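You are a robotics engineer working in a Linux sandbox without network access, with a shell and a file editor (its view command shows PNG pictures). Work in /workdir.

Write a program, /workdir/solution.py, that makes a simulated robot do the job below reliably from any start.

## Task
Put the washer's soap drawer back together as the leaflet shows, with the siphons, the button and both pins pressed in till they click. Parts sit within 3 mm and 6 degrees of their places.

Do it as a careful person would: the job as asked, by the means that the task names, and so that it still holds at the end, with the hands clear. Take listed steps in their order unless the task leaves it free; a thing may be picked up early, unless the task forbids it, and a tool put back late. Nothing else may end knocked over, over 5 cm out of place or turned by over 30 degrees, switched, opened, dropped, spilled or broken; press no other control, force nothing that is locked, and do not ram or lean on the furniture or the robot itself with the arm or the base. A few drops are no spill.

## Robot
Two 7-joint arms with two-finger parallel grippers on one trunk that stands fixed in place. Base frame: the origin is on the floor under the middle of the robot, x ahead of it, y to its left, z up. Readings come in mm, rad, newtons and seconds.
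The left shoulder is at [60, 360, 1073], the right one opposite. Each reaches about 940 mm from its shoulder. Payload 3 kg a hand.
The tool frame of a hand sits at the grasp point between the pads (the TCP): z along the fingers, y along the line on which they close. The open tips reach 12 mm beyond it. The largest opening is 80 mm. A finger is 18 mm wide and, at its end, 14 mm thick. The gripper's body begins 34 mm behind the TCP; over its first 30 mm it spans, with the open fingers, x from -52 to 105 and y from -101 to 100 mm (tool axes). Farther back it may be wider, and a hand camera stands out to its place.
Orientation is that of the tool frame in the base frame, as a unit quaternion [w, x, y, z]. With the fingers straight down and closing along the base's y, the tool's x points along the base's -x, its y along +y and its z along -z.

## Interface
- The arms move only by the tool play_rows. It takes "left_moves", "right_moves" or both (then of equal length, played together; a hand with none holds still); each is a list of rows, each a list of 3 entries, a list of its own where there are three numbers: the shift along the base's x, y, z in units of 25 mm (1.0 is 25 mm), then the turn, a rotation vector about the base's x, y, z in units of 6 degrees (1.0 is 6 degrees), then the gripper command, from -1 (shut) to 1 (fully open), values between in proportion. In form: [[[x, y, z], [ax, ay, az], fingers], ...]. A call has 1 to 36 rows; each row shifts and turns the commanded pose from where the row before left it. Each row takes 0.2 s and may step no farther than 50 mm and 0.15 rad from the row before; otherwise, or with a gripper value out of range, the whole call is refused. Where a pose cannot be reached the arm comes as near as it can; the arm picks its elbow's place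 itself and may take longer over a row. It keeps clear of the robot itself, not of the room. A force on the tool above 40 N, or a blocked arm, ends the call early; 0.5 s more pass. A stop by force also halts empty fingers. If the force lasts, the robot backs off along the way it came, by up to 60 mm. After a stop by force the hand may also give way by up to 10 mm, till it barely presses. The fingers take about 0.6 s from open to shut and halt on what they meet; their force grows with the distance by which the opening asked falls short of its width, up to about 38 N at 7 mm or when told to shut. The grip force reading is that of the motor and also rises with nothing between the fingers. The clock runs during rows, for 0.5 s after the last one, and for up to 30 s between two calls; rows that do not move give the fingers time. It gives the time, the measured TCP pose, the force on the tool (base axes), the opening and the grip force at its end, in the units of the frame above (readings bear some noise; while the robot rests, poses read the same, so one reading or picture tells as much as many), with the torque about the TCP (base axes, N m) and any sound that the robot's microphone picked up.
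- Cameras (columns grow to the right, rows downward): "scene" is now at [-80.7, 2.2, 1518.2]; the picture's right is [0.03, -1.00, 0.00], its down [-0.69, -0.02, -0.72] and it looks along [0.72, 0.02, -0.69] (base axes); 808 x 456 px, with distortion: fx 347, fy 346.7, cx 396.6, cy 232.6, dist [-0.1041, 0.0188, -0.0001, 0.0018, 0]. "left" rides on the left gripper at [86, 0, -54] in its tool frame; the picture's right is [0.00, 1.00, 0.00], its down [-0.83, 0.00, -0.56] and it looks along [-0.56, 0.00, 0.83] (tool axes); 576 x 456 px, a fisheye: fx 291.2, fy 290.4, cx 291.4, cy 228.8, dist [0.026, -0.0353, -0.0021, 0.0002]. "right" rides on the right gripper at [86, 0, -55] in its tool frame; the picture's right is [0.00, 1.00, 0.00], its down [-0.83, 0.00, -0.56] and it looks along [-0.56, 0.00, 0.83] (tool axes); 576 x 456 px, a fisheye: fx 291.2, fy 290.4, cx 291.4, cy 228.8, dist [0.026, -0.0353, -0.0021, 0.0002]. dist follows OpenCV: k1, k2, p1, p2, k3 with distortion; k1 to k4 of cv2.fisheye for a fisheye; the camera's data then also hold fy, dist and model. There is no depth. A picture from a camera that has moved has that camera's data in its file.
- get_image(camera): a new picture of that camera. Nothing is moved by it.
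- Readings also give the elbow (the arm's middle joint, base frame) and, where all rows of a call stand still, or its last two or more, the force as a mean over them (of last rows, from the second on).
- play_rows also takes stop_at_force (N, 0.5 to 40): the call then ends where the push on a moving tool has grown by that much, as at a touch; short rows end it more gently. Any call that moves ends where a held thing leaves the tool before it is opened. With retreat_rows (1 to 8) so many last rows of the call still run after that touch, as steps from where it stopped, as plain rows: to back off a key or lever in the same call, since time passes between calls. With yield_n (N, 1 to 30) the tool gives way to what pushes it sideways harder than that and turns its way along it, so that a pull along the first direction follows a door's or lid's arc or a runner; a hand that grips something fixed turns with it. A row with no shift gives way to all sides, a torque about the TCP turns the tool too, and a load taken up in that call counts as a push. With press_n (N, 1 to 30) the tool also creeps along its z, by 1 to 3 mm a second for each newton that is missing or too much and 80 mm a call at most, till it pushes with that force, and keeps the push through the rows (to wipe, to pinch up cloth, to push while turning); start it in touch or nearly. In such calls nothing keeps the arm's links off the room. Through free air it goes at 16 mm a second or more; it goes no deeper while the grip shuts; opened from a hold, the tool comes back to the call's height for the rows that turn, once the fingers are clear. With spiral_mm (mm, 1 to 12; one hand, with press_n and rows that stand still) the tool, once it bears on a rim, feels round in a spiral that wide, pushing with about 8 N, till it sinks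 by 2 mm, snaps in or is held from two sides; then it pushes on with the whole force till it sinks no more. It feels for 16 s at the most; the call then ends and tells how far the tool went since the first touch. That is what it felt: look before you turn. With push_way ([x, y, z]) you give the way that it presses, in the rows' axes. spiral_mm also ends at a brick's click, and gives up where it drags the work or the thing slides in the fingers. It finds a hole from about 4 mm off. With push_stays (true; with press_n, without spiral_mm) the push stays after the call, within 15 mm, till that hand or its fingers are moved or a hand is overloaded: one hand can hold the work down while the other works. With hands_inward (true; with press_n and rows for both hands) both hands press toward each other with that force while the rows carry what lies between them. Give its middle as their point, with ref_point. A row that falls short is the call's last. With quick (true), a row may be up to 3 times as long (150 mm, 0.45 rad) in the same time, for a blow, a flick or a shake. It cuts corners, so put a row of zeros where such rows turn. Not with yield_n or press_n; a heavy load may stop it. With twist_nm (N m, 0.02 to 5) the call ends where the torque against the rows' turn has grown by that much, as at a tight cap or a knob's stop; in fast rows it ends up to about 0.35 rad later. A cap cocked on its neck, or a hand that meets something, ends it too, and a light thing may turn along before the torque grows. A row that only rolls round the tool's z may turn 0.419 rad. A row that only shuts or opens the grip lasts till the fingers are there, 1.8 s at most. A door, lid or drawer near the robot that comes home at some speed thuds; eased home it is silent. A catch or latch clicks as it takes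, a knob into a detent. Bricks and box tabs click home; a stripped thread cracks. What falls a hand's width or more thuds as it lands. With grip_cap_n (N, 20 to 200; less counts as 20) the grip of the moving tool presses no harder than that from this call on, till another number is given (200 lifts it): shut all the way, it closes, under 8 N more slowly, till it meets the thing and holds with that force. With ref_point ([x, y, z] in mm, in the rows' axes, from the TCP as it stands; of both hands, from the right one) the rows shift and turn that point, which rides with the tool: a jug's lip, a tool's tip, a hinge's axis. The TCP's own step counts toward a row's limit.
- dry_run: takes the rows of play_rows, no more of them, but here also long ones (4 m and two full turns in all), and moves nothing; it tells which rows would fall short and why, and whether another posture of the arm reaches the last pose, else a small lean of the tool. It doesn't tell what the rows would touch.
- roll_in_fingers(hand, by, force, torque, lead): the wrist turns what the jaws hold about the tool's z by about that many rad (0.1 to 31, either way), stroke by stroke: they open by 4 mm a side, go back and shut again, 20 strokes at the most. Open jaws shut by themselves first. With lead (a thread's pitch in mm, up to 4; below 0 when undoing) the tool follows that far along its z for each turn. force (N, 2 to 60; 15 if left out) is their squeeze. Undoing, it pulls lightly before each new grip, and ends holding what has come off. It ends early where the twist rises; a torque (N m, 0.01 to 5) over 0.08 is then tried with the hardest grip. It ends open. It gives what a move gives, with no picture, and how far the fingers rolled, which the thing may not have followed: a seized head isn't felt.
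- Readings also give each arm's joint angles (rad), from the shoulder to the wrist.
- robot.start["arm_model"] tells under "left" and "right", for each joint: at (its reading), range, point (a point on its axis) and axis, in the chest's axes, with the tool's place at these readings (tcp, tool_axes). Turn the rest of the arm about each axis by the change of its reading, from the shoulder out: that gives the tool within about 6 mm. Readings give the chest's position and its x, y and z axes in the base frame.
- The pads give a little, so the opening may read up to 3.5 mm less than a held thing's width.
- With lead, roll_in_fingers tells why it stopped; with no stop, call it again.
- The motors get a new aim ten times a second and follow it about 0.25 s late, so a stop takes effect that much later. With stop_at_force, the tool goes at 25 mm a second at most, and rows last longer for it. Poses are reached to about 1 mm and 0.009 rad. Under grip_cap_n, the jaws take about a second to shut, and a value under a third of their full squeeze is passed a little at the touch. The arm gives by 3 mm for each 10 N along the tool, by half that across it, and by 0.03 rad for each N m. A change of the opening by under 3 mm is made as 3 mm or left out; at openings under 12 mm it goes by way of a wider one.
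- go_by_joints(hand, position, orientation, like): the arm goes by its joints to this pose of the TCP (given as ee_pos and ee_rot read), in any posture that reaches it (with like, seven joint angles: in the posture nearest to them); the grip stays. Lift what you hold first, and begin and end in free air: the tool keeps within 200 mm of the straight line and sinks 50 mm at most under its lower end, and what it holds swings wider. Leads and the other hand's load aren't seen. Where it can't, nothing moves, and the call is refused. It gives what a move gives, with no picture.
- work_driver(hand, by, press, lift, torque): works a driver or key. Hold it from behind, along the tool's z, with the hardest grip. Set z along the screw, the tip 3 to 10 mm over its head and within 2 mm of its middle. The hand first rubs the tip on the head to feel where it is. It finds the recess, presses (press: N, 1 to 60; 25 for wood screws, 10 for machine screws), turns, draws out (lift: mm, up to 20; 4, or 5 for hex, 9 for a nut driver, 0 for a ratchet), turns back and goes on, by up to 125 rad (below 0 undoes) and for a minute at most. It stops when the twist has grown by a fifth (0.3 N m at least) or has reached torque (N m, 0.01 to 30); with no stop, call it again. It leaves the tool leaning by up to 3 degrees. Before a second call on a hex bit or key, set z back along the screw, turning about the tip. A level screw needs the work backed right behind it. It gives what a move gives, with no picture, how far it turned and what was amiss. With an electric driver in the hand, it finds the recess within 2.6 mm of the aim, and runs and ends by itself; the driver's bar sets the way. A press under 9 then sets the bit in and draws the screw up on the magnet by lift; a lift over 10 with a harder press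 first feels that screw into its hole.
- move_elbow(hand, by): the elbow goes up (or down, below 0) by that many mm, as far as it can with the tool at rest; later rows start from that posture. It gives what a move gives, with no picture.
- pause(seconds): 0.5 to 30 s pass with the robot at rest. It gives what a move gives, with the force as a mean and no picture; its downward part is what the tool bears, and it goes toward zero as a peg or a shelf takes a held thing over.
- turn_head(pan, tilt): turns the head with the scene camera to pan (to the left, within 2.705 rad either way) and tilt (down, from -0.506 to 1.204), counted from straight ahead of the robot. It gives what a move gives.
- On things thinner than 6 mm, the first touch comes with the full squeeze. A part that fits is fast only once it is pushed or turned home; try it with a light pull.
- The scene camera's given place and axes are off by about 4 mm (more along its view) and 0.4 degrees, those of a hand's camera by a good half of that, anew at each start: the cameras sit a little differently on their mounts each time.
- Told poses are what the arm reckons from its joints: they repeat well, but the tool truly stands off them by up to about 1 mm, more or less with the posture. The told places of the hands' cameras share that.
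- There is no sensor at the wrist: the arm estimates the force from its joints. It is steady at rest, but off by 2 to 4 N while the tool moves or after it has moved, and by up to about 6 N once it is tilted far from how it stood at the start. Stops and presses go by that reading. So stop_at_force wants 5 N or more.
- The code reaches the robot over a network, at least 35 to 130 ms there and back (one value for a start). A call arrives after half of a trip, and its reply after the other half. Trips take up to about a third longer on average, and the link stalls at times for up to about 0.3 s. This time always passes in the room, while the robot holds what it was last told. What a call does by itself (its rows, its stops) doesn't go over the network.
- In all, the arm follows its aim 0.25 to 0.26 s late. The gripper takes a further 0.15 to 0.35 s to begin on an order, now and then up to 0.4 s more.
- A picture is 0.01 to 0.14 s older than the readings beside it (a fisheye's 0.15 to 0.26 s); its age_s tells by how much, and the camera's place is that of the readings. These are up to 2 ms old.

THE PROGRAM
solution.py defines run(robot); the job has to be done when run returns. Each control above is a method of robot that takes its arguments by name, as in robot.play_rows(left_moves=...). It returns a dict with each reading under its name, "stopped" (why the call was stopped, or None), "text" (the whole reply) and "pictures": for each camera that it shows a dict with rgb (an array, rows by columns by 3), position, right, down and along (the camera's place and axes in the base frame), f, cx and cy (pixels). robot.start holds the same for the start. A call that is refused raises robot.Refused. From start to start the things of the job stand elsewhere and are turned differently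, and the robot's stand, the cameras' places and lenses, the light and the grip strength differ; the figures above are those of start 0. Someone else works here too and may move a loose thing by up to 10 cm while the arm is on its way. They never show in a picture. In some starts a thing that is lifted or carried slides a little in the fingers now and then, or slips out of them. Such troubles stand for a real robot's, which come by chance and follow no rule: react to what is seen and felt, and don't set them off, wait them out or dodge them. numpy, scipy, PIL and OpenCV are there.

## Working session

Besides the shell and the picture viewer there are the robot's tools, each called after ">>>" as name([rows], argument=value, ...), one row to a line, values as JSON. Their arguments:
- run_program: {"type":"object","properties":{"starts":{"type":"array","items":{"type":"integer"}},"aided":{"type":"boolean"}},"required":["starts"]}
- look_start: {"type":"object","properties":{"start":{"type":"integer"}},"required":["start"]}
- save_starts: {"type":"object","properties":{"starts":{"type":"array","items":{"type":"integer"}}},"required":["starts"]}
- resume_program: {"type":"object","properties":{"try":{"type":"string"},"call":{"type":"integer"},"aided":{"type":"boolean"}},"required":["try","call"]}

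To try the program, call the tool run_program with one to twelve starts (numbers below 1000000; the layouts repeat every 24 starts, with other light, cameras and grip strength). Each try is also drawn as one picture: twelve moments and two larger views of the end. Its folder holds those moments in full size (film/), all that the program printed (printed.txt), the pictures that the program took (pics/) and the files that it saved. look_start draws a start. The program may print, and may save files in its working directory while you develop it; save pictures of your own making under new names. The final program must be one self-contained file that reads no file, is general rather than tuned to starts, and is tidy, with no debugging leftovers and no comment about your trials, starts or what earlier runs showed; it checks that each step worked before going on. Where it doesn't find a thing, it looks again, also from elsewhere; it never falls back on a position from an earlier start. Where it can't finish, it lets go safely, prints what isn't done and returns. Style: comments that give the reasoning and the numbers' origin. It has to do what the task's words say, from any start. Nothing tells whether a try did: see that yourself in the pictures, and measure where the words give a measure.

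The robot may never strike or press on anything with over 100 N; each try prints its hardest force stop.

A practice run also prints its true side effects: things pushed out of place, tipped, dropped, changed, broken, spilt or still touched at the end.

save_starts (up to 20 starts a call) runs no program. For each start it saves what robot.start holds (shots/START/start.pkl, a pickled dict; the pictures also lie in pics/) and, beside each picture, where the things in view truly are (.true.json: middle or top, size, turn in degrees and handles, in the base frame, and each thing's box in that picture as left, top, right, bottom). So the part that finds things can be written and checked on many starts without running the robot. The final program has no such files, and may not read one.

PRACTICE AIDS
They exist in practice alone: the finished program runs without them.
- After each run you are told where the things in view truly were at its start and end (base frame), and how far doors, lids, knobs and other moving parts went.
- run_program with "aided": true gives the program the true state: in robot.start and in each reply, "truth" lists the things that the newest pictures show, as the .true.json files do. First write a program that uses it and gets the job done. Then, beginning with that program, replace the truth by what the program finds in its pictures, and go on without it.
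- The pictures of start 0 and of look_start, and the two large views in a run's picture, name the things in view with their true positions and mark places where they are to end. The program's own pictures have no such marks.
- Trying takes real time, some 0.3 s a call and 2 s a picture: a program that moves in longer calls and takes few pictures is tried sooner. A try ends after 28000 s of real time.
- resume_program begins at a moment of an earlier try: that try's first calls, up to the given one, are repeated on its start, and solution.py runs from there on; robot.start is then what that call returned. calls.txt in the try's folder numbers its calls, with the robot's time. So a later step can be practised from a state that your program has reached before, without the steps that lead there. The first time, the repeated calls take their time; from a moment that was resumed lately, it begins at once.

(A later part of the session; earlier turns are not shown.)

```bash
cd /workdir && cat src/c_view.py
```

```text
# ------------------------------------------------------------------ pictures

BENCH = 740.                            # height of the bench top
BENCH_CHROMA = np.array([.14, -.18])    # its log R/G and log B/G where white things have about 0


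def ramp(v, zero, one):
    return np.clip((v - zero) / (one - zero), 0, 1)


class View:
    """A fisheye picture taken from the pose tool @ mount. white is the camera's colour of a
    neutral thing (log R/G, log B/G) and its usual log brightness of the bench."""

    def __init__(self, picture, tool, mount, opening, white):
        self.picture, self.tool, self.opening, self.white = picture, tool, opening, white
        self.pose = tool @ mount
        rgb = np.asarray(picture['rgb'], np.float32)
        self.rgb = cv2.GaussianBlur(rgb, (0, 0), .6)
        self.linear = cv2.GaussianBlur((rgb / 255) ** 2.2, (0, 0), .6)   # edges are unbiased in linear light
        self.size = np.array(rgb.shape[1::-1])
        self.maps = {}

    @property
    def eye(self):
        return self.pose[:3, 3]

    def project(self, points, pose=None):
        pose = self.pose if pose is None else pose
        c = (points - pose[:3, 3]) @ pose[:3, :3]
        p = self.picture
        r = np.hypot(c[..., 0], c[..., 1])
        t = np.minimum(np.arctan2(r, c[..., 2]), 1.45)
        s = t * np.polyval([*p['dist'][3::-1], 1], t * t) / np.maximum(r, 1e-9)
        return np.stack([p['cx'] + p['f'] * s * c[..., 0], p['cy'] + p['fy'] * s * c[..., 1]], -1)

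    def inside(self, pixels, border=6):
        """True for pixels in the frame and in the lens's lit circle, whose radius is 1.02 f."""
        p = self.picture
        lit = np.hypot(pixels[..., 0] - p['cx'], pixels[..., 1] - p['cy']) < 1.02 * p['f'] - border
        return lit & ((pixels > border) & (pixels < self.size - border)).all(-1)

    def sees(self, points, others=(), grow=1.):
        """True for points in the picture that neither the hand nor the others (boxes, pose) hide."""
        ok = self.inside(self.project(points))
        for boxes, pose in [(hand_boxes(self.opening)[:8], self.tool), *others]:
            ok[ok] = ~hidden(self.eye, points[ok], pose, boxes, grow)
        return ok

    def sample(self, image, pixels):
        u = pixels.astype(np.float32)
        return cv2.remap(image, u[..., 0], u[..., 1], cv2.INTER_LINEAR, borderMode=cv2.BORDER_REPLICATE)

    def tones(self):
        """Log brightness over the bench's, and the chroma log R/G and log B/G."""
        if 'tones' not in self.maps:
            log = np.log(self.rgb + 4)
            a, b = log[..., 0] - log[..., 1] - self.white[0], log[..., 2] - log[..., 1] - self.white[1]
            light = log.mean(-1)
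            bench = np.hypot(a - BENCH_CHROMA[0], b - BENCH_CHROMA[1]) < .06
            level = np.median(light[bench]) if bench.mean() > .05 else self.white[2]
            self.maps['tones'] = light - level, a, b
        return self.maps['tones']

    def colour(self, name):
        """How much each pixel looks like this colour, 0 to 1. The limits lie between the tones
        measured on the parts, in sun and shade, and those of the bench, whose a - b is 0.32."""
        if name not in self.maps:
            light, a, b = self.tones()
            neutral = ramp(a - b, .24, .14) * ramp(np.hypot(a, b), .25, .17)
            self.maps[name] = {
                'bright': lambda: ramp(light, -1.5, 1.2),
                'dark': lambda: ramp(light, .3, -2.),
                'white': lambda: neutral * ramp(light, -.6, -.15),
                'grey': lambda: ramp(a - b, .28, .16) * ramp(np.hypot(a, b), .3, .2) * ramp(light, .45, .2),
                'black': lambda: ramp(a - b, .33, .18) * ramp(np.hypot(a, b), .3, .2) * ramp(light, .05, -.35),
                'wood': lambda: ramp(a - b + .3 * light, .36, .46) * ramp(-b - 2.3 * a, .2, .1) * ramp(b, -.15, -.2),
                'yellow': lambda: ramp(-b - 2.3 * a, .08, .3) * ramp(b, -.25, -.4) * ramp(a, -.06, 0),
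                'pink': lambda: ramp(a + b, .06, .22) * ramp(b - .1 * a, -.05, 0) * ramp(a, .03, .12),
                'red': lambda: ramp(a, .28, .5) * ramp(b - .1 * a, -.01, -.06) * ramp(b, -.35, -.25),
                'teal': lambda: ramp(a, -.06, -.22) * ramp(np.abs(b) + .2 * a, .08, .03),
                'blue': lambda: ramp(b - a, .05, .25) * ramp(b + .3 * a, 0, .06) * ramp(a, .05, -.02),
                'green': lambda: ramp(a, .02, -.12) * ramp(b, -.14, -.26),
            }[name]().astype(np.float32)
        return self.maps[name]


def hidden(eye, points, T, boxes, grow=0.):
    """True for points that the boxes at the pose T hide from the eye."""
    start = (eye - T[:3, 3]) @ T[:3, :3]
    way = (points - eye) @ T[:3, :3]
    way[np.abs(way) < 1e-9] = 1e-9
    lo, hi = ((boxes[:, :, k] + g - start) / way[:, None] for k, g in ((0, -grow), (1, grow)))
    near, far = np.minimum(lo, hi).max(-1), np.maximum(lo, hi).min(-1)
    return ((near < far) & (near < 1) & (far > 0)).any(1)


def cross(a, b):
    return a[..., [1, 2, 0]] * b[..., [2, 0, 1]] - a[..., [2, 0, 1]] * b[..., [1, 2, 0]]


def along_line(line, step):
    """Points at even steps along a polyline, each with its direction. The 0.6 mm on either
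    side of a sharp corner are left out, since blur rounds the corner."""
    sides = line[1:] - line[:-1]
    lengths = np.linalg.norm(sides, axis=1)
    ways, ends = unit(sides), np.cumsum(lengths)
    s = np.arange(step / 2, ends[-1], step)
    i = np.searchsorted(ends, s)
    left, gone = ends[i] - s, s - ends[i] + lengths[i]
    sharp = dot(ways, np.roll(ways, 1, 0)) < .5
    keep = ~(sharp[i] & (gone < .6) | np.roll(sharp, -1)[i] & (left < .6))
    return (line[i] + gone[:, None] * ways[i])[keep], ways[i][keep]


def silhouette(shape, eye, step):
    """Points on the shape's outline as seen from the eye, all in the shape's frame, and for
    each the direction that leads out of the outline."""
    loops, walls, points, outward = [], [], [], []
    for piece in shape.pieces:
        rays = unit(piece - eye)
        ahead = unit(rays.mean(0))
        u = unit(cross(ahead, np.eye(3)[np.argmin(np.abs(ahead))]))
        flat = rays @ np.array([u, cross(ahead, u)]).T / np.maximum(rays @ ahead, .02)[:, None]
        order = cv2.convexHull(flat.astype(np.float32), returnPoints=False)[:, 0]
        order = np.append(order, order[0])
        loops.append(piece[order])
        walls.append(unit(cross(rays[order[1:]], rays[order[:-1]])))
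    for i, loop in enumerate(loops):
        p, way = along_line(loop, step)
        out = unit(cross(way, p - eye))
        free = np.ones(len(p), bool)
        for wall in walls[:i] + walls[i + 1:]:
            free &= ((p + .8 * out - eye) @ wall.T).max(1) > 0
        points.append(p[free])
        outward.append(out[free])
    return np.vstack(points), np.vstack(outward)


def rim_points(shape, rim, eye, step):
    """The like of silhouette for one of the shape's rims."""
    p, way = along_line(rim, min(step, np.linalg.norm(np.ptp(rim, axis=0)) / 5))
    free = ~hidden(eye, p + .3 * unit(eye - p) + .1 * Z, np.eye(4), shape.boxes, -.2)
    return p[free], unit(cross(p - eye, way))[free]


def visible_edges(view, shape, T, others):
    """The edge points of a shape at T that can be seen: the points (own frame), their pixels,
    their outward normals in the picture and the pixels per mm along those."""
    eye = (view.eye - T[:3, 3]) @ T[:3, :3]
    step = np.clip(np.linalg.norm(eye - shape.middle) / 90, 1, 3) * max(1, shape.radius / 80)
    edges = [rim_points(shape, rim, eye, step) for rim in shape.rims]
    if shape.pieces and shape.kind != 'body':   # the body's foot is blurred by its shadow
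        edges.append(silhouette(shape, eye, step))
    points, outward = (np.vstack(e) for e in zip(*edges))
    if shape.kind != 'pads':
        ok = view.sees(apply(T, points), others, 1.2)
        points, outward = points[ok], outward[ok]
    pixels = view.project(apply(T, points))
    way = view.project(apply(T, points + .2 * unit(cross(outward, points - eye)))) - pixels
    normals = unit(way[:, ::-1] * [1, -1])
    scale = dot(view.project(apply(T, points + .2 * outward)) - pixels, normals) / .2
    return points, pixels, normals * np.sign(scale)[:, None], np.abs(scale)


def find_edges(view, colour, pixels, normals, reach):
    """For each pixel the signed distance along its normal to the best step within reach that
    has the colour on its inner side, and how clear that step is (0 for none)."""
    s = np.arange(-np.ceil(reach) - 3, np.ceil(reach) + 3.1, .5)
    across = normals[:, ::-1] * [1, -1]
    lines = [pixels[:, None] + s[:, None] * normals[:, None] + t * across[:, None] for t in (-1, 0, 1)]
    profile = lambda image: sum(view.sample(image, u) for u in lines) / 3
    at = lambda a, k: a[:, 6 + k:len(s) - 6 + k]
    rgb, linear, like = profile(view.rgb), profile(view.linear), profile(view.colour(colour))
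    step = np.linalg.norm(at(rgb, 1) - at(rgb, -1), axis=-1)
    slope = [np.linalg.norm(at(linear, k + 1) - at(linear, k - 1), axis=-1) for k in (-1, 0, 1)]
    contrast = np.maximum(at(like, -3), at(like, -5)) - (at(like, 3) + at(like, 5)) / 2
    if colour in ('white', 'black', 'dark'):   # these also stand out by brightness alone
        shade = profile(view.colour('bright' if colour == 'white' else 'dark'))
        contrast = np.maximum(contrast, 8 * (at(shade, -2) - at(shade, 2)) * ramp(at(like, -3), .1, .4))
    clear = (slope[1] >= slope[0]) * (slope[1] > slope[2]) * ramp(contrast, .1, .5) * ramp(step, 2, 9)
    best = np.argmax(clear * np.minimum(step, 40) ** .5 * np.exp(-(s[6:-6] / reach) ** 2), 1)
    lo, mid, hi, clear = (g[np.arange(len(best)), best] for g in (*slope, clear))
    return s[6:-6][best] + np.clip(.25 * (hi - lo) / np.maximum(2 * mid - lo - hi, 1e-9), -.25, .25), clear


# share: the part of the visible edge found where it should be; count: the edge points visible;
# mount: the correction to the camera's pose.
Fit = namedtuple('Fit', 'pose share count mount')
FIXED = (0,) * 6
ON_BENCH = (30, 30, .7, 0, 0, 30)


def fit(views, shape, T, others=(), free=ON_BENCH, frame=None, reach=6., mount_free=FIXED):
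    """Move a shape till its edges lie on those in the views. free is how far each of the six
    ways of nudge may be off (0 holds it), in the frame given, by default the base's axes at
    the shape's middle. mount_free does the same for the camera. reach is how far off the
    edges may be at first."""
    frame = shift(*apply(T, shape.middle)) if frame is None else frame
    local = inverse(frame) @ T
    prior = np.r_[free, mount_free, .2].astype(float)   # last: blur may grow a shape by 0.2 px
    used = np.flatnonzero(prior)
    x, share, count = np.zeros(13), 0., 0
    place = lambda v: frame @ nudge(v[:6]) @ local
    for mm in [reach * .6 ** k for k in range(8) if reach * .6 ** k > 1.] + [1., .7, .5]:
        terms = []
        here, moved = place(x), {k: x + .05 * np.eye(13)[k] for k in used[:-1]}
        moved = {k: (place(v), nudge(v[6:12])) for k, v in moved.items()}
        for view in views:
            view.pose, rest = view.pose @ nudge(x[6:12]), view.pose
            points, pixels, normals, scale = visible_edges(view, shape, here, others)
            view.pose = rest
            if len(points) < 4:
                continue
            px = np.clip(mm * np.median(scale), 1.5, 25)
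            miss, clear = find_edges(view, shape.colour, pixels, normals, 1.3 * px)
            J = np.ones((len(points), 13))
            for k, (there, mount) in moved.items():
                J[:, k] = dot(view.project(apply(there, points), rest @ mount) - pixels, normals) / .05
            terms.append((J[:, used], miss - x[12], clear, np.full(len(miss), .4 * px)))
        if not terms:
            return Fit(T, 0., 0, np.eye(4))
        J, miss, clear, spread = (np.concatenate(a) for a in zip(*terms))
        move = np.zeros(len(used))
        for _ in range(4):   # Cauchy weights; neighbouring points err alike, hence the 0.3
            w = .3 * clear / (1 + ((miss - J @ move) / spread) ** 2) / spread ** 2
            move = np.linalg.solve(J.T @ (J * w[:, None]) + np.diag(prior[used] ** -2),
                                   J.T @ (w * miss) - x[used] / prior[used] ** 2)
        x[used] += move
        share, count = np.mean((clear > .2) & (np.abs(miss - J @ move) < 2 * spread)), len(miss)
    return Fit(place(x), share, count, nudge(x[6:12]))


def contrast(views, shape, T, others, shifts=np.zeros((1, 3)), margin=0.):
    """How much more of the shape's colour lies just inside its outline than outside (up to 1),
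    for each small shift of T. A mostly hidden outline counts for less."""
    total, seen, most = np.zeros(len(shifts)), 0, 1
    for view in views:
        eye = (view.eye - T[:3, 3]) @ T[:3, :3]
        points, outward = (silhouette(shape, eye, shape.radius / 9) if shape.pieces else
                           rim_points(shape, shape.rims[0], eye, shape.radius / 15))
        blur = np.linalg.norm(eye - shape.middle) / 200   # 1.5 px
        ok = view.sees(apply(T, points + blur * outward), others)
        most = max(most, len(ok))
        if ok.any():
            inner, outer = (view.project(apply(T, (points + d * outward)[ok]))
                            for d in (-np.clip(margin, blur, 3), max(margin, 1.3 * blur)))
            moves = view.project(apply(T, points[ok]) + shifts[:, None]) - view.project(apply(T, points[ok]))
            inner, outer = (view.sample(view.colour(shape.colour), pixels + moves) for pixels in (inner, outer))
            total += (inner - outer).sum(1)
            seen += ok.sum()
    return total / max(seen, .6 * most * len(views), 1)


def colour_peaks(views, shape, others, near, radius):
    """The places within radius of near where the views agree most on the shape's colour."""
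    cell = np.clip(shape.radius / 8, 3, 8)
    axis = np.arange(-radius, radius + 1, cell)
    grid = np.stack(np.broadcast_arrays(near[0] + axis[:, None], near[1] + axis,
                                        BENCH + apply(shape.rests[0], shape.middle)[2]), -1)
    total, seen = np.zeros(grid.shape[:2]), np.zeros(grid.shape[:2])
    for view in views:
        free = np.ones(view.size[::-1], np.float32)
        for boxes, pose in [(hand_boxes(view.opening)[:8], view.tool), *others]:
            for box in boxes:
                c = apply(pose, corners(box + [-2, 2]))
                pixels = view.project((c[:, None] + c).reshape(-1, 3) / 2)   # the fisheye bends the edges
                if view.inside(pixels, -60).any():
                    cv2.fillConvexPoly(free, cv2.convexHull(pixels.astype(np.int32)), 0)
        pixels = view.project(grid)
        weight = view.inside(pixels) * view.sample(free, pixels)
        total += weight * view.sample(view.colour(shape.colour), pixels)
        seen += weight
    spread = min(shape.radius / 3, 35) / cell
    level = total / (seen + .3)
    level = (cv2.GaussianBlur(level, (0, 0), spread)
             - .9 * (shape.kind == 'peg') * cv2.GaussianBlur(level, (0, 0), 3 * spread))   # a peg lies apart
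    peaks = (level >= cv2.dilate(level, np.ones((int(3 * spread) | 1,) * 2))) & (level > max(.02, .2 * level.max()))
    if shape.kind != 'stand':   # what has to be picked up lies within the arms' 940 mm
        peaks &= np.hypot(grid[..., 0] - 60, np.abs(grid[..., 1]) - 360) < 930
    return grid[peaks][np.argsort(-level[peaks])[:6]]


def best_views(views, point, others, count=3):
    """The nearest few of the views that show this point or its surroundings."""
    around = point + circle(0, 0, 0, 25, 6)
    worth = [v.sees(around, others).mean() / np.linalg.norm(v.eye - point) ** 2 for v in views]
    return [views[i] for i in np.argsort(worth)[::-1][:count] if worth[i] > 0]


def search(views, shape, others, near, radius):
    """Look for a shape lying on the bench. Returns the best score (0 to 1) and its pose."""
    margin = np.clip(shape.radius / 12, 2, 12)
    steps = np.arange(-8, 9) * margin * .8
    shifts = np.array(list(itertools.product(steps, steps, [0])))
    yaws = np.arange(0, shape.repeat, np.clip(900 / shape.radius, 4, 15))

    def centred(best, T, close):
        scores = contrast(best, shape, T, close, shifts, margin)
        return scores.max(), shift(*shifts[scores.argmax()]) @ T

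    guesses = []
    for place in colour_peaks(views, shape, others, near, radius):
        close = [o for o in others if np.linalg.norm(o[1][:3, 3] - place) < shape.radius + 330]
        best, kept = best_views(views, place, close), []
        for score, T in sorted((centred(best, shift(*place[:2], BENCH) @ turn(Z, yaw) @ rest, close)
                                for rest in shape.rests for yaw in yaws), key=lambda g: -g[0]):
            if len(kept) < 2 and all(25 < np.linalg.norm(offset(inverse(t) @ T)[3:]) < 155 for t in kept):
                kept.append(T)
                guesses.append((score, T, close))
    found = 0., None
    for score, T, close in sorted(guesses, key=lambda g: -g[0])[:6]:
        if score <= .6 * found[0]:
            break
        best = best_views(views, apply(T, shape.middle), close)
        for _ in range(1 + (shape.repeat == 360)):   # end for end, the outline may be much the same
            result = fit(best, shape, T, close, reach=1.5 * margin)
            T = centred(best, result.pose, close)[1]
            if apart(T, result.pose) > margin:
                result = max(result, fit(best, shape, T, close, reach=margin), key=lambda f: f.share)
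            score = np.sqrt(result.share * max(0, contrast(best, shape, result.pose, close)[0]))
            found = max(found, (score, result.pose), key=lambda f: f[0])
            middle = shift(*apply(result.pose, shape.middle))
            T = middle @ turn(Z, 180) @ inverse(middle) @ result.pose
    return found
```

```bash
cd /workdir && cat src/d_arm.py src/e_grips.py
```

```text
# ---------------------------------------------------------------------- arms

DOWN = np.diag([-1., 1, -1, 1])     # fingers down, the camera on the robot's side


class Trouble(Exception):
    """A step did not work out; the message says what was seen or felt."""


def facing(x, y, z, way, back=0.):
    """A tool pose whose camera looks along the heading way, the fingers tilted back toward it."""
    return shift(x, y, z) @ turn(Z, way) @ turn(Y, back) @ DOWN


def posture(side, poses):
    """Shoulder-to-wrist distance and joints 5 to 7 (rad) with the elbow up. side is 1 for the
    left arm, -1 for the right. The link lengths are those of the robot's arm model."""
    poses = np.reshape(poses, (-1, 4, 4))
    upper, lower, bend = np.hypot(316, 82.5), np.hypot(384, 82.5), np.arctan2(82.5, 384)
    z = poses[:, :3, 2]
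    flange = poses[:, :3, 3] - 207 * z - [60, 360 * side, 1073]
    square = lambda v, to: unit(v - dot(v, to)[:, None] * to)
    link = square(flange, z)
    for _ in range(6):   # the 88 mm wrist link and the forearm depend on each other
        wrist = flange - 88 * link
        reach = np.linalg.norm(wrist, axis=1)
        out, d = unit(wrist), np.clip(reach, 150, upper + lower - .01)
        up = square(Z, out)
        dip = bend + np.arccos((lower ** 2 + d ** 2 - upper ** 2) / (2 * lower * d))
        forearm = out * np.cos(dip)[:, None] - up * np.sin(dip)[:, None]
        link = unit(link + 2 * square(forearm, z))
    about = lambda a, b, axis: np.arctan2(dot(np.cross(a, b), axis), dot(a, b))
    elbow_axis, wrist_axis = np.cross(up, out), np.cross(link, z)
    q7 = -side * about(wrist_axis, poses[:, :3, 1], z)
    return (reach, -side * about(elbow_axis, wrist_axis, forearm),
            np.arctan2(dot(forearm, link), dot(forearm, z)), (q7 + 1.25 * np.pi) % (2 * np.pi) - 1.25 * np.pi)


def within_reach(side, poses, spare=0.):
    """The arm stretches to 719 mm. The joint ranges are the arm model's less about 0.3 rad,
    since the arm picks its elbow's place itself."""
    reach, q5, q6, q7 = posture(side, poses)
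    return ((reach < 715 - spare) & (reach > 260) & (np.abs(q5) < 2.3) & (q6 > -.1) & (q6 < 2.7)
            & (q7 > -3.35) & (q7 < 1.8))


def line(A, B, turns=0, step=45., twist=8.):
    """Poses from A to B: the fingers swing the short way while the tool rolls about them."""
    swing = unit(np.cross(A[:3, 2], B[:3, 2])) * angle(A[:3, 2], B[:3, 2])
    roll = heading((inverse(turn(swing, 1.) @ A) @ B)[:3, 0]) + 360 * turns
    n = int(np.ceil(max(1, apart(A, B) / step, np.hypot(np.linalg.norm(swing), roll) / twist)))
    s = np.linspace(0, 1, n + 1)[:, None]
    poses = np.tile(np.eye(4), (n + 1, 1, 1))
    poses[:, :3, :3] = (Rotation.from_rotvec(s * np.radians(swing)) * Rotation.from_matrix(A[:3, :3])
                        * Rotation.from_rotvec(s * np.radians(roll) * Z)).as_matrix()
    poses[:, :3, 3] = A[:3, 3] + s * (B - A)[:3, 3]
    return poses


class Arm:
    def __init__(self, robot, readings, name):
        self.robot, self.readings, self.name = robot, readings, name
        self.side = 1 if name == 'left' else -1
        self.asked = 80.
        self.white = np.array([0, 0, 4.7])
        self.mount = None

    def calibrate(self, picture):
        """The camera sits a few mm off its told place. The finger pads in its picture show by
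        how much, and right where it matters."""
        told = shift(*picture['position'])
        told[:3, :3] = Rotation.from_matrix(np.array([picture[k] for k in ('right', 'down', 'along')]).T).as_matrix()
        self.mount = inverse(self.pose) @ told
        result = fit([self.view(picture)], pad_shape(self.reading('opening')), self.pose, free=FIXED,
                     reach=7, mount_free=(3, 3, 4, .05, .05, .3))
        self.mount = self.mount @ result.mount
        return result.share

    def reading(self, what):
        return self.readings[self.name + '_' + what]

    @property
    def pose(self):
        T = shift(*self.reading('ee_pos'))
        T[:3, :3] = Rotation.from_quat(np.roll(self.reading('ee_rot'), -1)).as_matrix()
        return T

    def play(self, poses, **options):
        """Run from the measured pose through these poses, a row each. Returns the last reply."""
        poses = np.array([self.pose, *poses])
        turns = Rotation.from_matrix(poses[1:, :3, :3] @ poses[:-1, :3, :3].transpose(0, 2, 1)).as_rotvec()
        rows = [[(s / 25).tolist(), (np.degrees(t) / 6).tolist(), self.asked / 40 - 1]
                for s, t in zip(np.diff(poses[:, :3, 3], axis=0), turns)]
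        for i in range(0, len(rows), 36):
            reply = self.robot.play_rows(**{self.name + '_moves': rows[i:i + 36]}, **options)
            self.readings.update(reply)
            if reply['stopped']:
                break
        return reply

    def way(self, A, B, **pace):
        """The line from A to B that keeps the last joint farthest inside its range."""
        best = None
        for turns in (0, -1, 1):
            poses = line(A, B, turns, **pace)
            q7 = np.unwrap(posture(self.side, poses)[3])
            excess = max(0, q7[1:].max() - 2.05, -3.62 - q7[1:].min())
            if best is None or excess < best[0] - .05:
                best = excess, poses[1:]
            if not excess:
                break
        return best[1]

    def move(self, *goals, step=45., twist=8., rest=0, **options):
        poses, here = [], self.pose
        for goal in goals:
            poses += list(self.way(here, goal, step=step, twist=twist))
            here = goal
        return self.play(poses + [here] * rest, **options)

    def feel(self, goal, step=2., force=7.):
        """Go straight to the goal in short rows unless the tool meets something; True if it did not.
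        A stop comes 0.25 s late, which at 2 mm a row adds 2.5 mm, or 8 N."""
        return not self.move(goal, step=step, twist=1.5, stop_at_force=force)['stopped']

    def fingers(self, opening, rows=3):
        self.asked = float(np.clip(opening, 0, 80))
        self.play([self.pose] * rows)
        return self.reading('opening')

    def view(self, picture):
        return View(picture, self.pose, self.mount, self.reading('opening'), self.white)

    def look(self):
        return self.view(self.robot.get_image(camera=self.name)['pictures'][self.name])

    def balance(self, views):
        """Take the camera's colour cast from the bench, which fills most of these views' middle."""
        grid = np.array(list(itertools.product(range(560, 860, 10), range(-350, 351, 10), [BENCH])))
        log = np.log(np.vstack([v.sample(v.rgb, v.project(grid)[None])[0][v.sees(grid)] for v in views]) + 4)
        tones = np.c_[log[:, [0, 2]] - log[:, 1:2], log.mean(1)]
        usual = np.linalg.norm(tones[:, :2] - np.median(tones[:, :2], 0), axis=1) < .1
        self.white[:] = np.median(tones[usual], 0) - np.r_[BENCH_CHROMA, 0]
        for view in views:
            view.maps.clear()


# ----------------------------------------------------------- grips and places

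# pose: the tool in the held part's frame. entry: the same before the fingers close; it may be a
# little askew, for the pads turn a light part square. width: of the part between the pads.
# opening: on the way in. use: 'seat' fits the part, 'pass' offers it to the other hand, 'move'
# only carries it over the bench.
Grip = namedtuple('Grip', 'pose entry width opening use lean')
LEANS = (0, 10, -10, 20, -20, 30, -30, 40, -40)   # a leaning hand reaches farther


def grips(use, x, y, tips, way, width, clear, leans=(0,), skews=(), frame=np.eye(4), flips=(0, 180)):
    """Grips from above with the finger tips at this height, the plainest first. The hand leans
    about the line it closes on. clear is the room for each finger; skews are rotation vectors."""
    found = []
    for skew, lean, flip in itertools.product([np.zeros(3), *skews, *-np.array(skews)], leans, flips):
        height = tips + 12 * np.cos(np.radians(lean)) + 9 * abs(np.sin(np.radians(lean)))
        pose = frame @ facing(x, y, height, way + flip, lean)
        entry = frame @ shift(x, y, height) @ turn(Z, way) @ turn(skew, 1.) @ turn(Z, flip) @ turn(Y, lean) @ DOWN
        found.append((abs(lean) + 2 * np.linalg.norm(skew),
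                      Grip(pose, entry, width, min(80, width + 2 * clear + .4 * abs(skew[2])), use, lean)))
    return [grip for _, grip in sorted(found, key=lambda f: f[0])]


def plate_grips(name):
    """The tab by its edges, which centres the plate in the pads' grooves. The finger tips have
    to stay above the body's rim."""
    return grips('seat', 0, 0, 54.5, 0, 2 * SHAPES[name].boxes[1, 1, 1], 7, skews=(3 * X, 4 * Y))


def cup_grips():
    """The bays leave no room round a cup, so it is set in by its stem."""
    return (grips('seat', 0, 0, 26, 90, 10, 6) + grips('move', 0, 0, 24, 0, 50, 7, LEANS[:7])
            + grips('move', 0, 0, 24, 90, 62, 7, LEANS[:7]))


def peg_grips(name, shank_at):
    """A lying peg is lifted by its shank, the head away from the camera, and the other hand
    takes the head end on, its tips 2 mm short of the head's underside."""
    shape = SHAPES[name]
    (_, r), _, (_, length) = shape.boxes[0]
    (_, R), _, (_, top) = shape.boxes[1]
    lying = inverse(shape.rests[0])
    return (grips('seat', 0, 0, length + 2.2, 0, 2 * R, 7)
            + grips('pass', shank_at - top / 2, 0, 1.5, 0, 2 * r, 8, (0,), [12 * Z], lying, flips=[0])
            + grips('move', 0, 0, 1.5, 90, top, 6, LEANS, [12 * Z], lying)
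            + grips('move', length / 2 if length < 30 else 0, 0, 1.5, 0, 2 * R, 6, LEANS, [25 * Z], lying)
            + grips('move', shank_at - top / 2, 0, 1.5, 0, 2 * r, 8, LEANS, [12 * Z], lying))


GRIPS = {
    'body': (grips('move', 5, 39, 32, 0, 58, 8, LEANS[:7]) + grips('move', 15, 11.5, 38, 0, 3, 9, LEANS[:3])
             + grips('move', 2, 34, 38, 90, 4, 9, LEANS[:7])),
    'divider': plate_grips('divider'),
    'gate': plate_grips('gate'),
    'strainer': plate_grips('strainer'),
    'bleach cup': cup_grips(),
    'softener cup': cup_grips(),
    'bleach siphon': peg_grips('bleach siphon', 24),
    'softener siphon': peg_grips('softener siphon', 24),
    'cover': (grips('seat', 0, 0, 7, 90, 12, 8, LEANS[:5], [3 * X]) + grips('move', 0, 0, 5, 0, 40, 7, LEANS[:7])),
    'button': peg_grips('button', 4.5),
    'front': grips('seat', 7, 0, 61.3, 90, 8, 8, LEANS[:7], [4 * X]),
    'first pin': peg_grips('first pin', 8),
    'second pin': peg_grips('second pin', 8),
}

# poses: the ways the part may sit, in the body's frame. entry: how far above its place it first
# meets something. clicks: it has to be pressed home.
Seat = namedtuple('Seat', 'poses entry clicks')


def seat(x, y, z, turns, entry, clicks=False):
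    return Seat([shift(x, y, z) @ turn(Z, t) for t in turns], entry, clicks)


# In the leaflet's order. A round part's turns are those that leave room for the fingers.
SEATS = {
    'divider': seat(35, -27.5, 3, (0, 180), 53),
    'gate': seat(-25, -27.5, 3, (0, 180), 53),
    'strainer': seat(-92, -27.5, 3, (0, 180), 53),
    'bleach cup': seat(36, 39, 3, (0, 180), 53),
    'softener cup': seat(-32, 39, 3, (0, 180), 53),
    'bleach siphon': seat(36, 39, 7, (90, 270), 34, True),
    'softener siphon': seat(-32, 39, 7, (90, 270), 34, True),
    'cover': seat(2, 39, RIM, (0, 180), 8),
    'button': seat(-98.5, 39, RIM - 16, (0, 180), 16, True),
    'front': seat(120.5, 0, 0, (0,), 50),
    'first pin': seat(105, 42, 40, (0, 180), 20, True),
    'second pin': seat(105, -42, 40, (0, 180), 20, True),
}


def skin(boxes, step=7):
    """Points all over the faces of these boxes."""
    points = []
    for box in boxes:
        axes = [np.linspace(lo, hi, int(np.ceil((hi - lo) / step)) + 1) for lo, hi in box]
        grid = np.array(np.meshgrid(*axes)).reshape(3, -1).T
        points.append(grid[(grid[..., None] == box).any((1, 2))])
    return np.vstack(points)


@functools.lru_cache(None)
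def hand_skin(opening):
    boxes = hand_boxes(opening)
    return np.vstack([skin(boxes[:6], 7), skin(boxes[6:-1], 12), skin(boxes[-1:], 30)])


class Terrain:
    """A height map of the bench and the things (boxes, pose) on it, grown by a margin. What is
    free on it can also be reached from straight above."""
    CELL, CORNER, SIZE = 2., np.array([100, -900]), (600, 900)

    def __init__(self, things, margin=4):
        tiles = []
        for boxes, pose in things:
            for box in boxes:
                levels = np.linspace(*box[2], int(np.ptp(box[2]) * np.hypot(*pose[:2, 2]) / 5) + 2)   # slices follow a leaning thing
                tiles += [apply(pose, corners([*box[:2], z])) for z in zip(levels, levels[1:])]
        self.height = np.full(self.SIZE, BENCH, np.float32)
        for tile in sorted(tiles, key=lambda t: t[:, 2].max()):
            hull = cv2.convexHull(self.cells(tile)[:, ::-1].copy())
            cv2.fillConvexPoly(self.height, hull, tile[:, 2].max() + min(margin, 3))
        size = 2 * round(margin / self.CELL) + 1
        self.height = cv2.dilate(self.height, cv2.getStructuringElement(cv2.MORPH_ELLIPSE, (size, size)))

    def cells(self, points):
        return np.clip((points[..., :2] - self.CORNER) / self.CELL + .5, 0, np.subtract(self.SIZE, 1)).astype(np.int32)

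    def gap(self, poses, points):
        """For each pose the least height of the points above the map."""
        gaps = [np.zeros(0)]
        for i in range(0, len(poses), 200):
            T = np.asarray(poses[i:i + 200], np.float32)
            p = points.astype(np.float32) @ T[:, :3, :3].transpose(0, 2, 1) + T[:, None, :3, 3]
            cells = self.cells(p)
            gaps.append((p[..., 2] - self.height[cells[..., 0], cells[..., 1]]).min(1))
        return np.concatenate(gaps)
```

```bash
cd /workdir && cat src/f_plan.py
```

```text
# ------------------------------------------------------------------ planning

# How a part gets to its seat: the arm that picks it up and its grip, then the arm that takes it
# over, or None.
Way = namedtuple('Way', 'arm grip taker')
# How a thing gets to another place on the bench.
Move = namedtuple('Move', 'name arm grip goal')


def can_hold(arm, tools, opening, terrain, spare=0.):
    """True for tool poses that point down, are within reach and leave the hand clear."""
    ok = tools[:, 2, 2] < -.7
    if ok.any():
        ok[ok] = within_reach(arm.side, tools[ok], spare)
        ok[ok] = terrain.gap(tools[ok], hand_skin(round(opening))) > 0
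    return ok


def distance_to(box, frames, points):
    """For each level frame the least distance, seen from above, from the points to a box in it."""
    local = (points[None, :, :2] - frames[:, None, :2, 3]) @ frames[:, :2, :2]
    return np.linalg.norm(local - np.clip(local, box[:2, 0], box[:2, 1]), axis=-1).min(1)


def bounds(points):
    return np.c_[points.min(0), points.max(0)]


class Scene:
    """What is known of the things, and the choice of grips and places."""

    def __init__(self, arms):
        self.arms = arms
        self.at = {}        # poses of the things on the bench
        self.seated = {}    # poses of the fitted parts in the body's frame
        self.area = None    # the bench, as far as things were seen to stand on it

    def pose(self, name):
        return self.at['body'] @ self.seated[name] if name in self.seated else self.at[name]

    def solids(self, *but):
        return [(SHAPES[n].boxes, self.pose(n)) for n in [*self.at, *self.seated] if n not in but]

    def footprint(self, name):
        """Points round the thing's outline as seen from above."""
        hull = cv2.convexHull(apply(self.at[name], SHAPES[name].points)[:, :2].astype(np.float32))[:, 0]
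        return along_line(np.c_[np.vstack([hull, hull[:1]]), np.zeros(len(hull) + 1)], 8)[0]

    def spots(self, name, step, twist):
        """Poses all over the bench for a thing lying as it does now, and how far each keeps
        from the rim of the known area."""
        shape, now = SHAPES[name], self.at[name]
        grid = [np.arange(lo, hi, step) for lo, hi in self.area[:2]]
        turns = [turn(Z, t) @ shift(*-apply(now, shape.middle)[:2]) @ now for t in np.arange(0, 360, twist)]
        poses = (np.array([shift(*p) for p in itertools.product(*grid)])[:, None] @ turns).reshape(-1, 4, 4)
        p = corners(bounds(shape.points)) @ poses[:, :2, :3].transpose(0, 2, 1) + poses[:, None, :2, 3]
        inside = np.minimum(p - self.area[:2, 0], self.area[:2, 1] - p).min((1, 2))
        return poses[inside > 10], inside[inside > 10]

    def seat_choices(self, name, arm, grip, terrain):
        """The poses in the body in which this arm can fit the part with this grip."""
        poses = np.array(SEATS[name].poses)
        goals = self.at['body'] @ poses
        return poses[can_hold(arm, goals @ grip.pose, grip.width + 6, terrain)
                     & (terrain.gap(goals, skin(SHAPES[name].boxes)) > -1)]

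    def seat_terrain(self, name, *but):
        return Terrain(self.solids('body', name, *self.seated, *but))

    def ways(self, name, *but):
        """Every way that ends in the seat, wherever the part may lie."""
        terrain = self.seat_terrain(name, *but)
        direct = [Way(arm, grip, None) for grip in GRIPS[name] if grip.use == 'seat' for arm in self.arms
                  if len(self.seat_choices(name, arm, grip, terrain))]
        return direct + [Way(arm, grip, taker) for grip in GRIPS[name] if grip.use == 'pass'
                         for arm, taker in (self.arms, self.arms[::-1]) if any(w.arm is taker for w in direct)]

    def way(self, name):
        """The plainest way from where the part lies, or None."""
        terrain = Terrain(self.solids(name))
        for way in self.ways(name):
            if can_hold(way.arm, self.at[name][None] @ way.grip.entry, way.grip.opening, terrain)[0]:
                return way

    def lifts(self, name, *but):
        """The arms and grips that can lift the thing where it lies."""
        terrain = Terrain(self.solids(name, *but))
        return [(arm, grip) for grip in GRIPS[name] for arm in self.arms
                if can_hold(arm, self.at[name][None] @ grip.entry, grip.opening, terrain)[0]]

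    def carries(self, name, poses, *but):
        """Moves to those of the poses that one grip can both start from and end at, in their order."""
        terrain = Terrain(self.solids(name, *but))
        lifts = self.lifts(name, *but)[:12]
        for i in range(0, len(poses) if lifts else 0, 40):
            for arm, grip in lifts:
                ok = can_hold(arm, poses[i:i + 40] @ grip.pose, grip.opening, terrain, 10)
                if ok.any():
                    yield Move(name, arm, grip, poses[i + ok.argmax()])

    def move_aside(self, name, keep_clear=None):
        """A move to a roomy place from which the part can go on to its seat, or None. With
        keep_clear, getting off those points is enough."""
        shape, now = SHAPES[name], self.at[name]
        poses, inside = self.spots(name, 25, 30)
        level = shift(*-apply(now, shape.middle)[:2]) @ now
        outline, frames = bounds(apply(level, shape.points)), poses @ inverse(level)
        room = distance_to(outline, frames, np.vstack([self.footprint(n) for n in self.at if n != name]))
        terrain = Terrain(self.solids(name))
        ok = (room > 15) & (terrain.gap(poses, shape.middle[None]) > 0)
        if keep_clear is not None:
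            ok &= distance_to(outline, frames, keep_clear) > 25
        cost = (np.linalg.norm(frames[:, :2, 3] - apply(now, shape.middle)[:2], axis=1) / 8
                - np.minimum(room, 90) - np.minimum(inside, 50))
        poses = poses[ok][np.argsort(cost[ok])]
        onward = np.zeros(len(poses), bool)
        for way in self.ways(name):
            if np.allclose(way.grip.entry, way.grip.pose) and not way.grip.lean:
                onward[~onward] = can_hold(way.arm, poses[~onward] @ way.grip.pose, way.grip.opening + 10, terrain, 30)
        move = next(self.carries(name, poses[onward]), None)
        return move if move or keep_clear is None else next(self.carries(name, poses), None)

    def body_costs(self, poses, spare):
        """For each pose of the body, about how many extra moves the parts' reach would call for."""
        cost = np.zeros(len(poses))
        for name in SEATS.keys() & self.at.keys():
            kind, place = SHAPES[name].kind, self.at[name][:2, 3]
            fits = {arm: np.any([within_reach(arm.side, poses @ pose @ grip.pose, spare) for pose in SEATS[name].poses
                                 for grip in GRIPS[name][:2 // len(SEATS[name].poses)]], 0) for arm in self.arms}
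            lifters = {a for a in self.arms if a.side * place[1] >= 0 or np.hypot(*place - (60, 360 * a.side)) < 770}
            setters = [a for a in self.arms if (lifters - {a} if kind == 'peg' else a in lifters)]
            cost += np.where(np.any([fits[a] for a in setters], 0), 0,
                             np.where(np.any(list(fits.values()), 0) & (kind != 'plate'), 1.5, 100))
        return cost

    def body_moves(self, stay=True):
        """The moves that bring the body to a place where the hands can fit all that is left; none
        if it stands well. A move counts 1, and a thing that stands close part of one."""
        now = self.at['body']
        poses = self.spots('body', 20, 15)[0]
        poses = np.vstack([now[None], poses[(np.abs(poses[:, 1, 3]) < 260) & (poses[:, 0, 3] < 780)]])
        shifts = np.linalg.norm((poses - now)[:, :3, 3], axis=1)
        cost = self.body_costs(poses, 25) + 1 + shifts / 500 + 100 * (shifts < 30) * (not stay)
        cost[0] = self.body_costs(now[None], 5)[0] if stay else 100
        least, blocks = np.r_[4, np.full(len(poses) - 1, 15)], {}
        for name in self.at.keys() - {'body'}:
            kind = SHAPES[name].kind
            length = 147 if kind == 'stand' or 'pin' in name else 122   # these are still there when the front is on
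            gap = distance_to(np.array([(-115, length), (-70, 70)]), poses, self.footprint(name))
            blocks[name] = gap < least
            cost += np.where(blocks[name], 100 if kind in ('stand', 'plate') else 1.5,
                             .6 * ramp(gap, 100 if kind == 'peg' else 45, 15))
        for i in np.argsort(cost)[:150]:
            if cost[i] > 99:
                break
            if i == 0:
                return []
            blockers = [n for n in sorted(blocks) if blocks[n][i]]
            last = next(self.carries('body', poses[i:i + 1], *blockers), None)
            if last:
                trial, moves = copy.copy(self), []
                for name in blockers:
                    moves.append(trial.move_aside(name, apply(poses[i], skin([[(-125, 150), (-80, 80), (0, 1)]], 15))))
                    trial.at = {**trial.at, name: moves[-1].goal} if moves[-1] else trial.at
                if all(moves):
                    return moves + [last]
        raise Trouble('no place was found for the body that both hands can work at')

    def freeing_moves(self, name):
        """Moves that should open a way for a part that has none: its own, a neighbour's or the body's."""
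        move = self.ways(name) and self.move_aside(name)
        if move:
            return [move]
        places = [apply(T, SHAPES[name].middle) for T in (self.at[name], self.at['body'] @ SEATS[name].poses[0])]
        around = np.vstack([p + circle(0, 0, 0, r) for p in places for r in (1, 50, 100)])
        movable = [n for n in self.at if n in GRIPS and n != name and SHAPES[n].kind != 'plate'
                   and distance_to(np.zeros((2, 2)), np.array([shift(*p) for p in places]), self.footprint(n)).min() < 200]
        movable.sort(key=lambda n: n == 'body')
        for group in [*itertools.combinations(movable, 1), *itertools.combinations(movable, 2)]:
            if self.ways(name, *group) and self.lifts(name, *group):
                for other in group:
                    move = other != 'body' and self.move_aside(other, around)
                    if move:
                        return [move]
        return self.body_moves(stay=False)
```

```bash
cd /workdir && cat src/g_job.py x_common.py x7.py mk.sh
```

```text
# ------------------------------------------------------------------- the job

def up(T, mm):
    return shift(z=mm) @ T


def twisted(A, B):
    return np.linalg.norm(offset(inverse(A) @ B)[3:])


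# What a hand holds: the part, the grip and the part's pose in the tool frame.
Load = namedtuple('Load', 'name grip pose')


class Job(Scene):
    def __init__(self, robot):
        readings = dict(robot.start)
        super().__init__([Arm(robot, readings, name) for name in ('left', 'right')])
        self.loads = {}
        for arm in self.arms:
            arm.calibrate(robot.start['pictures'][arm.name])

    # -- moving through free air

    def travel(self, arm, goal, rest=1):
        """Up, across and down, as low as is safe for the hand and its load."""
        terrain, start = Terrain(self.solids(), 10), arm.pose
        points = hand_skin(round(max(arm.asked, arm.reading('opening'))))
        if arm in self.loads:
            load = self.loads[arm]
            points = np.vstack([points, apply(load.pose, skin(SHAPES[load.name].boxes))])
        for level in np.arange(min(start[2, 3], goal[2, 3]), 1100, 10):
            A, B = (up(T, max(0, level - T[2, 3])) for T in (start, goal))
            if terrain.gap(arm.way(A, B, step=15, twist=5), points).min() > 12:
                break
        reply = arm.move(A, B, goal, rest=rest, step=35)
        note('travel', arm.name, round(level), reply, apart(arm.pose, goal), twisted(arm.pose, goal))
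        if reply['stopped'] or apart(arm.pose, goal) > 5 or twisted(arm.pose, goal) > 3:
            raise Trouble(f'the {arm.name} hand did not get to its place ({reply["stopped"]})')

    def park(self, arm):
        place = facing(400, 520 * arm.side, 1060, 0)
        if apart(arm.pose, place) > 10:
            self.travel(arm, place, 0)

    def take_turn(self, arm):
        self.park(self.arms[self.arms[0] is arm])

    # -- looking

    def survey(self):
        """Eight pictures from 320 mm over the bench, half of them looking back at the robot."""
        views = []
        for arm in self.arms:
            self.park(arm)
        for arm in self.arms:
            arm.asked, own = 80., []
            for x, y, way in ((590, 420, 0), (590, 130, 0), (720, 130, 180), (720, 400, 180)):
                arm.move(facing(x, y * arm.side, 1060, way, 20), rest=1)
                own.append(arm.look())
            arm.balance(own)
            views += own
            self.park(arm)
        return views

    def find_all(self):
        views = self.survey()
        for name, shape in SHAPES.items():
            score, pose = (self.search_block(views, name) if shape.kind == 'plate' else
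                           search(views, shape, self.solids(), (750, 40), 640))
            note('found', name, score, pose)
            if score < .3:
                raise Trouble(f'the {name} was not found')
            self.put(name, pose)
        self.area = bounds(np.vstack([self.footprint(n) for n in self.at]))

    def search_block(self, views, name):
        """A plate stands in one of the block's three slots, 50 mm apart and 16 mm deep."""
        shape, found = SHAPES[name], []
        for x in (-50, 0, 50):
            T = self.at['draining block'] @ shift(x, 0, 6)
            best = best_views(views, apply(T, shape.middle), [])
            result = fit(best, shape, T, self.solids(), (1.5, 5, .7, .3, 1, .5), T, reach=4)
            found.append((np.sqrt(result.share * max(0, contrast(best, shape, result.pose, self.solids())[0])), result.pose))
        return max(found, key=lambda f: f[0])

    def put(self, name, pose):
        """Note a thing's place, without the height error of the arm that saw it."""
        self.at[name] = SHAPES[name].grounded(pose, BENCH + 6 * (SHAPES[name].kind == 'plate'))

    def hiders(self, arm, *but):
        load = self.loads.get(arm)
        return self.solids(*but) + ([(SHAPES[load.name].boxes, arm.pose @ load.pose)] if load else [])

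    def locate(self, arm, view, name):
        """The thing's pose as this arm sees it from close by."""
        shape, T, others = SHAPES[name], self.at[name], self.hiders(arm, name)
        if shape.kind == 'plate':
            result = fit([view], shape, T, others, (3, 5, .7, .5, 1.5, 2), T, reach=5)
        else:
            result = fit([view], shape, T, others, (30, 30, 1, 0, 0, 30), reach=6)
        note('locate', name, view, result, T, others)
        if result.share > .5:
            self.put(name, result.pose)
            return result.pose
        raise Trouble(f'the {name} is not where it was')

    def check_load(self, arm, view):
        """Measure how the part sits in the fingers. The pads fix it along the line they close on."""
        load = self.loads[arm]
        shape = SHAPES[load.name]
        free = {'peg': (.3, .2, 3, .5, 2, 0), 'cup': (.3, .2, 3, 1, 2, 5), 'plate': (.7, .2, 3, .5, 3, .7)}.get(shape.kind, (3, .2, 3, .3, 4, .3))
        if load.grip.use == 'pass':
            free = 4, .2, 1, 0, 4, 1
        result = fit([view], shape, arm.pose @ load.pose, free=free, frame=arm.pose, reach=4)
        note('load', load.name, view, result, arm.pose @ load.pose, arm.pose)
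        if result.share > .4:
            self.loads[arm] = load._replace(pose=inverse(arm.pose) @ result.pose)

    # -- handling

    def grasp(self, arm, name, grip):
        opening = arm.fingers(0, 5)
        note('grasp', name, opening, grip.width)
        if not max(1.5, grip.width - 4) < opening < grip.width + 2:
            arm.fingers(grip.opening, 4)
            raise Trouble(f'the fingers closed to {opening:.1f} mm on the {name}, not {grip.width:.0f}')
        self.loads[arm] = Load(name, grip, inverse(grip.pose))

    def let_go(self, arm, room=3.5):
        """Open just enough, for there is little room beside a fitted part."""
        arm.fingers(self.loads.pop(arm).grip.width + 2 * room, 4)

    def pick(self, arm, name, grip):
        self.take_turn(arm)
        arm.asked = 80.
        self.travel(arm, up(self.at[name] @ grip.entry, 50))
        tool = self.locate(arm, arm.look(), name) @ grip.entry
        arm.asked = grip.opening
        arm.move(up(tool, 40), rest=4)
        if not arm.feel(tool, 4):
            note('touch', arm.readings, arm.pose, tool)
            arm.move(up(arm.pose, 40))
            raise Trouble(f'the fingers met something on the way down to the {name}')
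        self.grasp(arm, name, grip)
        del self.at[name]
        arm.move(up(arm.pose, 20), step=7)

    def carry(self, move):
        name, arm, grip, goal = move
        self.pick(arm, name, grip)
        tool = goal @ grip.pose
        self.travel(arm, up(tool, 15))
        self.check_load(arm, arm.look())
        arm.feel(up(tool, -.5))
        self.put(name, goal)
        self.let_go(arm, (grip.opening - grip.width) / 2)
        arm.move(up(arm.pose, 50), step=15, rest=1)
        self.locate(arm, arm.look(), name)

    def hand_over(self, giver, taker):
        """The hands meet at a right angle over a free part of the bench."""
        name = self.loads[giver].name
        grip = max((g for g in GRIPS[name] if g.use == 'seat'), key=lambda g: (self.loads[giver].pose @ g.pose)[2, 0])
        meeting = self.meeting(giver, taker, self.loads[giver].pose @ grip.pose)
        self.travel(giver, meeting)
        self.check_load(giver, giver.look())
        tool = giver.pose @ self.loads[giver].pose @ grip.pose
        taker.asked = grip.opening
        self.travel(taker, tool @ shift(z=-50))
        if not taker.feel(tool, 4):
            raise Trouble(f'the fingers met something on the way to the {name}')
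        self.grasp(taker, name, grip)
        self.let_go(giver, 10)
        giver.move(giver.pose @ shift(z=-60), step=20)
        self.park(giver)

    def meeting(self, giver, taker, taker_in_giver):
        terrain = Terrain(self.solids(), 15)
        places = np.array([shift(*p) for p in itertools.product(range(420, 681, 20), range(-160, 161, 20), range(820, 921, 25))])
        tools = places @ facing(0, 0, 0, -90 * giver.side, -45)
        ok = within_reach(giver.side, tools, 20) & within_reach(taker.side, tools @ taker_in_giver, 20)
        tools, places = tools[ok], places[ok]
        below = BENCH - terrain.gap(places, circle(0, 0, 0, 40, 12)) + places[:, 2, 3] - BENCH
        cost = places[:, 2, 3] + 3 * below + np.abs(places[:, 1, 3]) / 8 + 3 * np.maximum(0, self.area[0, 0] + 70 - places[:, 0, 3])
        for tool in tools[np.argsort(cost)]:
            if terrain.gap([tool, tool @ taker_in_giver], hand_skin(30)).min() > 15:
                return tool
        raise Trouble('there is no room to pass a part from hand to hand')

    def seat(self, arm):
        name, grip, _ = self.loads[arm]
        seat = SEATS[name]
        choices = self.seat_choices(name, arm, grip, self.seat_terrain(name))
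        if not len(choices):
            raise Trouble(f'the place of the {name} is out of reach')
        place = min(choices, key=lambda p: abs(posture(arm.side, self.at['body'] @ p @ grip.pose)[3][0] + .8))
        aim = lambda body, height: up(body @ place, height) @ inverse(self.loads[arm].pose)
        low = max(seat.entry, RIM - place[2, 3]) + 6
        self.travel(arm, aim(self.at['body'], max(low, 82 - place[2, 3])))
        for _ in range(4):
            view = arm.look()
            self.check_load(arm, view)
            body = self.locate(arm, view, 'body')
            miss = offset(inverse(arm.pose) @ aim(body, low))
            note('miss', miss)
            arm.move(aim(body, low), step=10, rest=1)
            if np.abs(miss).max() < 1.5:
                break
        goal = aim(body, 0)
        for height, step in ((seat.entry + 2, 4), (max(seat.entry - 8, 2), 1.5), (3, 4), (-1, 1.2)):
            if arm.pose[2, 3] > goal[2, 3] + height + .5:
                free = arm.feel(up(goal, height), step, 8)
                note('down', arm, goal, free)
                if not free:
                    break
        if seat.clicks:
            for _ in range(6):
                reply = arm.move(up(arm.pose, -3), step=1)
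                note('press', arm, goal, reply)
                if 'click' in reply['text'] or reply['stopped']:
                    break
        self.let_go(arm)
        self.seated[name] = place
        arm.move(up(arm.pose, 50), step=15, rest=1)
        note('seated', name, arm, self)

    def install(self, name):
        for _ in range(6):
            way = self.way(name)
            if way:
                self.pick(way.arm, name, way.grip)
                if way.taker:
                    self.hand_over(way.arm, way.taker)
                return self.seat(way.taker or way.arm)
            for move in self.freeing_moves(name):
                self.carry(move)
        raise Trouble(f'no way was found to fit the {name}')



import os, pickle, traceback
np.set_printoptions(precision=1,suppress=True,linewidth=200)
LOG=open('log.txt','w'); COUNT=[0,0]
def log(*a): print(f'[{COUNT[0]}]',*a,file=LOG,flush=True)
def extra(r): return ' | '.join(l for l in r['text'].split('\n') if not l.startswith(('t:','left_','right_','chest','head','left joints','right joints')))[:330]
class Counting:
    def __init__(s,robot): s.robot=robot; s.start=robot.start
    def __getattr__(s,k):
        def f(**a):
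            COUNT[0]+=1; r=getattr(s.robot,k)(**a); e=extra(r)
            if k!='get_image' and (r['stopped'] or e.strip()): log('   >>',e)
            return r
        return f
def keep(tag,view,items,others=()):
    COUNT[1]+=1; n=f'v{COUNT[1]:03d}_{tag.replace(" ","")}'; p=dict(view.picture)
    p['rgb']=cv2.imencode('.png',np.ascontiguousarray(p['rgb']))[1]
    pickle.dump((p,view.tool,inverse(view.tool)@view.pose,view.opening,view.white,items,others),open(n+'.pkl','wb')); return n[:4]
def note(what,*a):
    if what=='travel':
        if a[3]>1.5 or a[4]>.8: log(what,a[0],a[1],f'{a[3]:.1f} {a[4]:.1f}')
    elif what=='found': log(what,a[0],f'{a[1]:.2f}',None if a[2] is None else a[2][:3,3]) if a[1]<.5 else None
    elif what=='locate': log(what,a[0],keep(a[0],a[1],[(a[0],a[2].pose,a[3])],a[4]),f'{a[2].share:.2f}/{a[2].count}',offset(inverse(a[3])@a[2].pose))
    elif what=='load': log(what,a[0],keep('load'+a[0],a[1],[(a[0],a[2].pose,a[3])]),f'{a[2].share:.2f}/{a[2].count}',offset(inverse(a[4])@a[2].pose@inverse(a[3])@a[4]),a[1].opening)
    elif what in('down','press'): log(what,offset(inverse(a[1])@a[0].pose)*[1,1,-1,1,1,1],'F',np.array(a[0].reading('wrist_force')),a[0].reading('opening'))
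    elif what=='seated':
        n,arm,job=a; v=arm.look(); T=job.pose(n); f=fit([v],SHAPES[n],T,job.solids(n,'body')+[(BODY_WALLS,job.at['body'])],(2,2,3,2,2,2),T,reach=3)
        log('SEATED',n,keep('seated'+n,v,[(n,f.pose,T)]),f'{f.share:.2f}/{f.count}',offset(inverse(T)@f.pose))
    elif what=='touch': log(what,offset(inverse(a[2])@a[1]))
    else: log(what,*a)
BODY_WALLS=np.array([(-115,115,-68,-65,0,56),(-115,115,10,13,0,56),(-115,115,65,68,0,56),(95,115,-68,68,0,56),(68,95,10,68,0,56),(-115,-64,10,68,0,56),(0,4,10,68,0,56)],float).reshape(-1,3,2)
def checkpoint(job,tag):
    pickle.dump((COUNT[0],job.at,job.seated,job.area,[(a.mount,a.white,a.asked) for a in job.arms]),open(f'cp_{tag.replace(" ","")}.pkl','wb')); log('== checkpoint',tag)
def run(robot):
    job=Job(Counting(robot))
    try:
        job.find_all(); checkpoint(job,'body')
        for m in job.body_moves(): job.carry(m)
        for n in SEATS:
            checkpoint(job,n); job.install(n)
        for a in job.arms: job.park(a)
    except Exception as e:
        log(traceback.format_exc()[-600:]); print('FAILED',e)
#!/bin/bash
cat src/*.py x_common.py "$@" > solution.py
```

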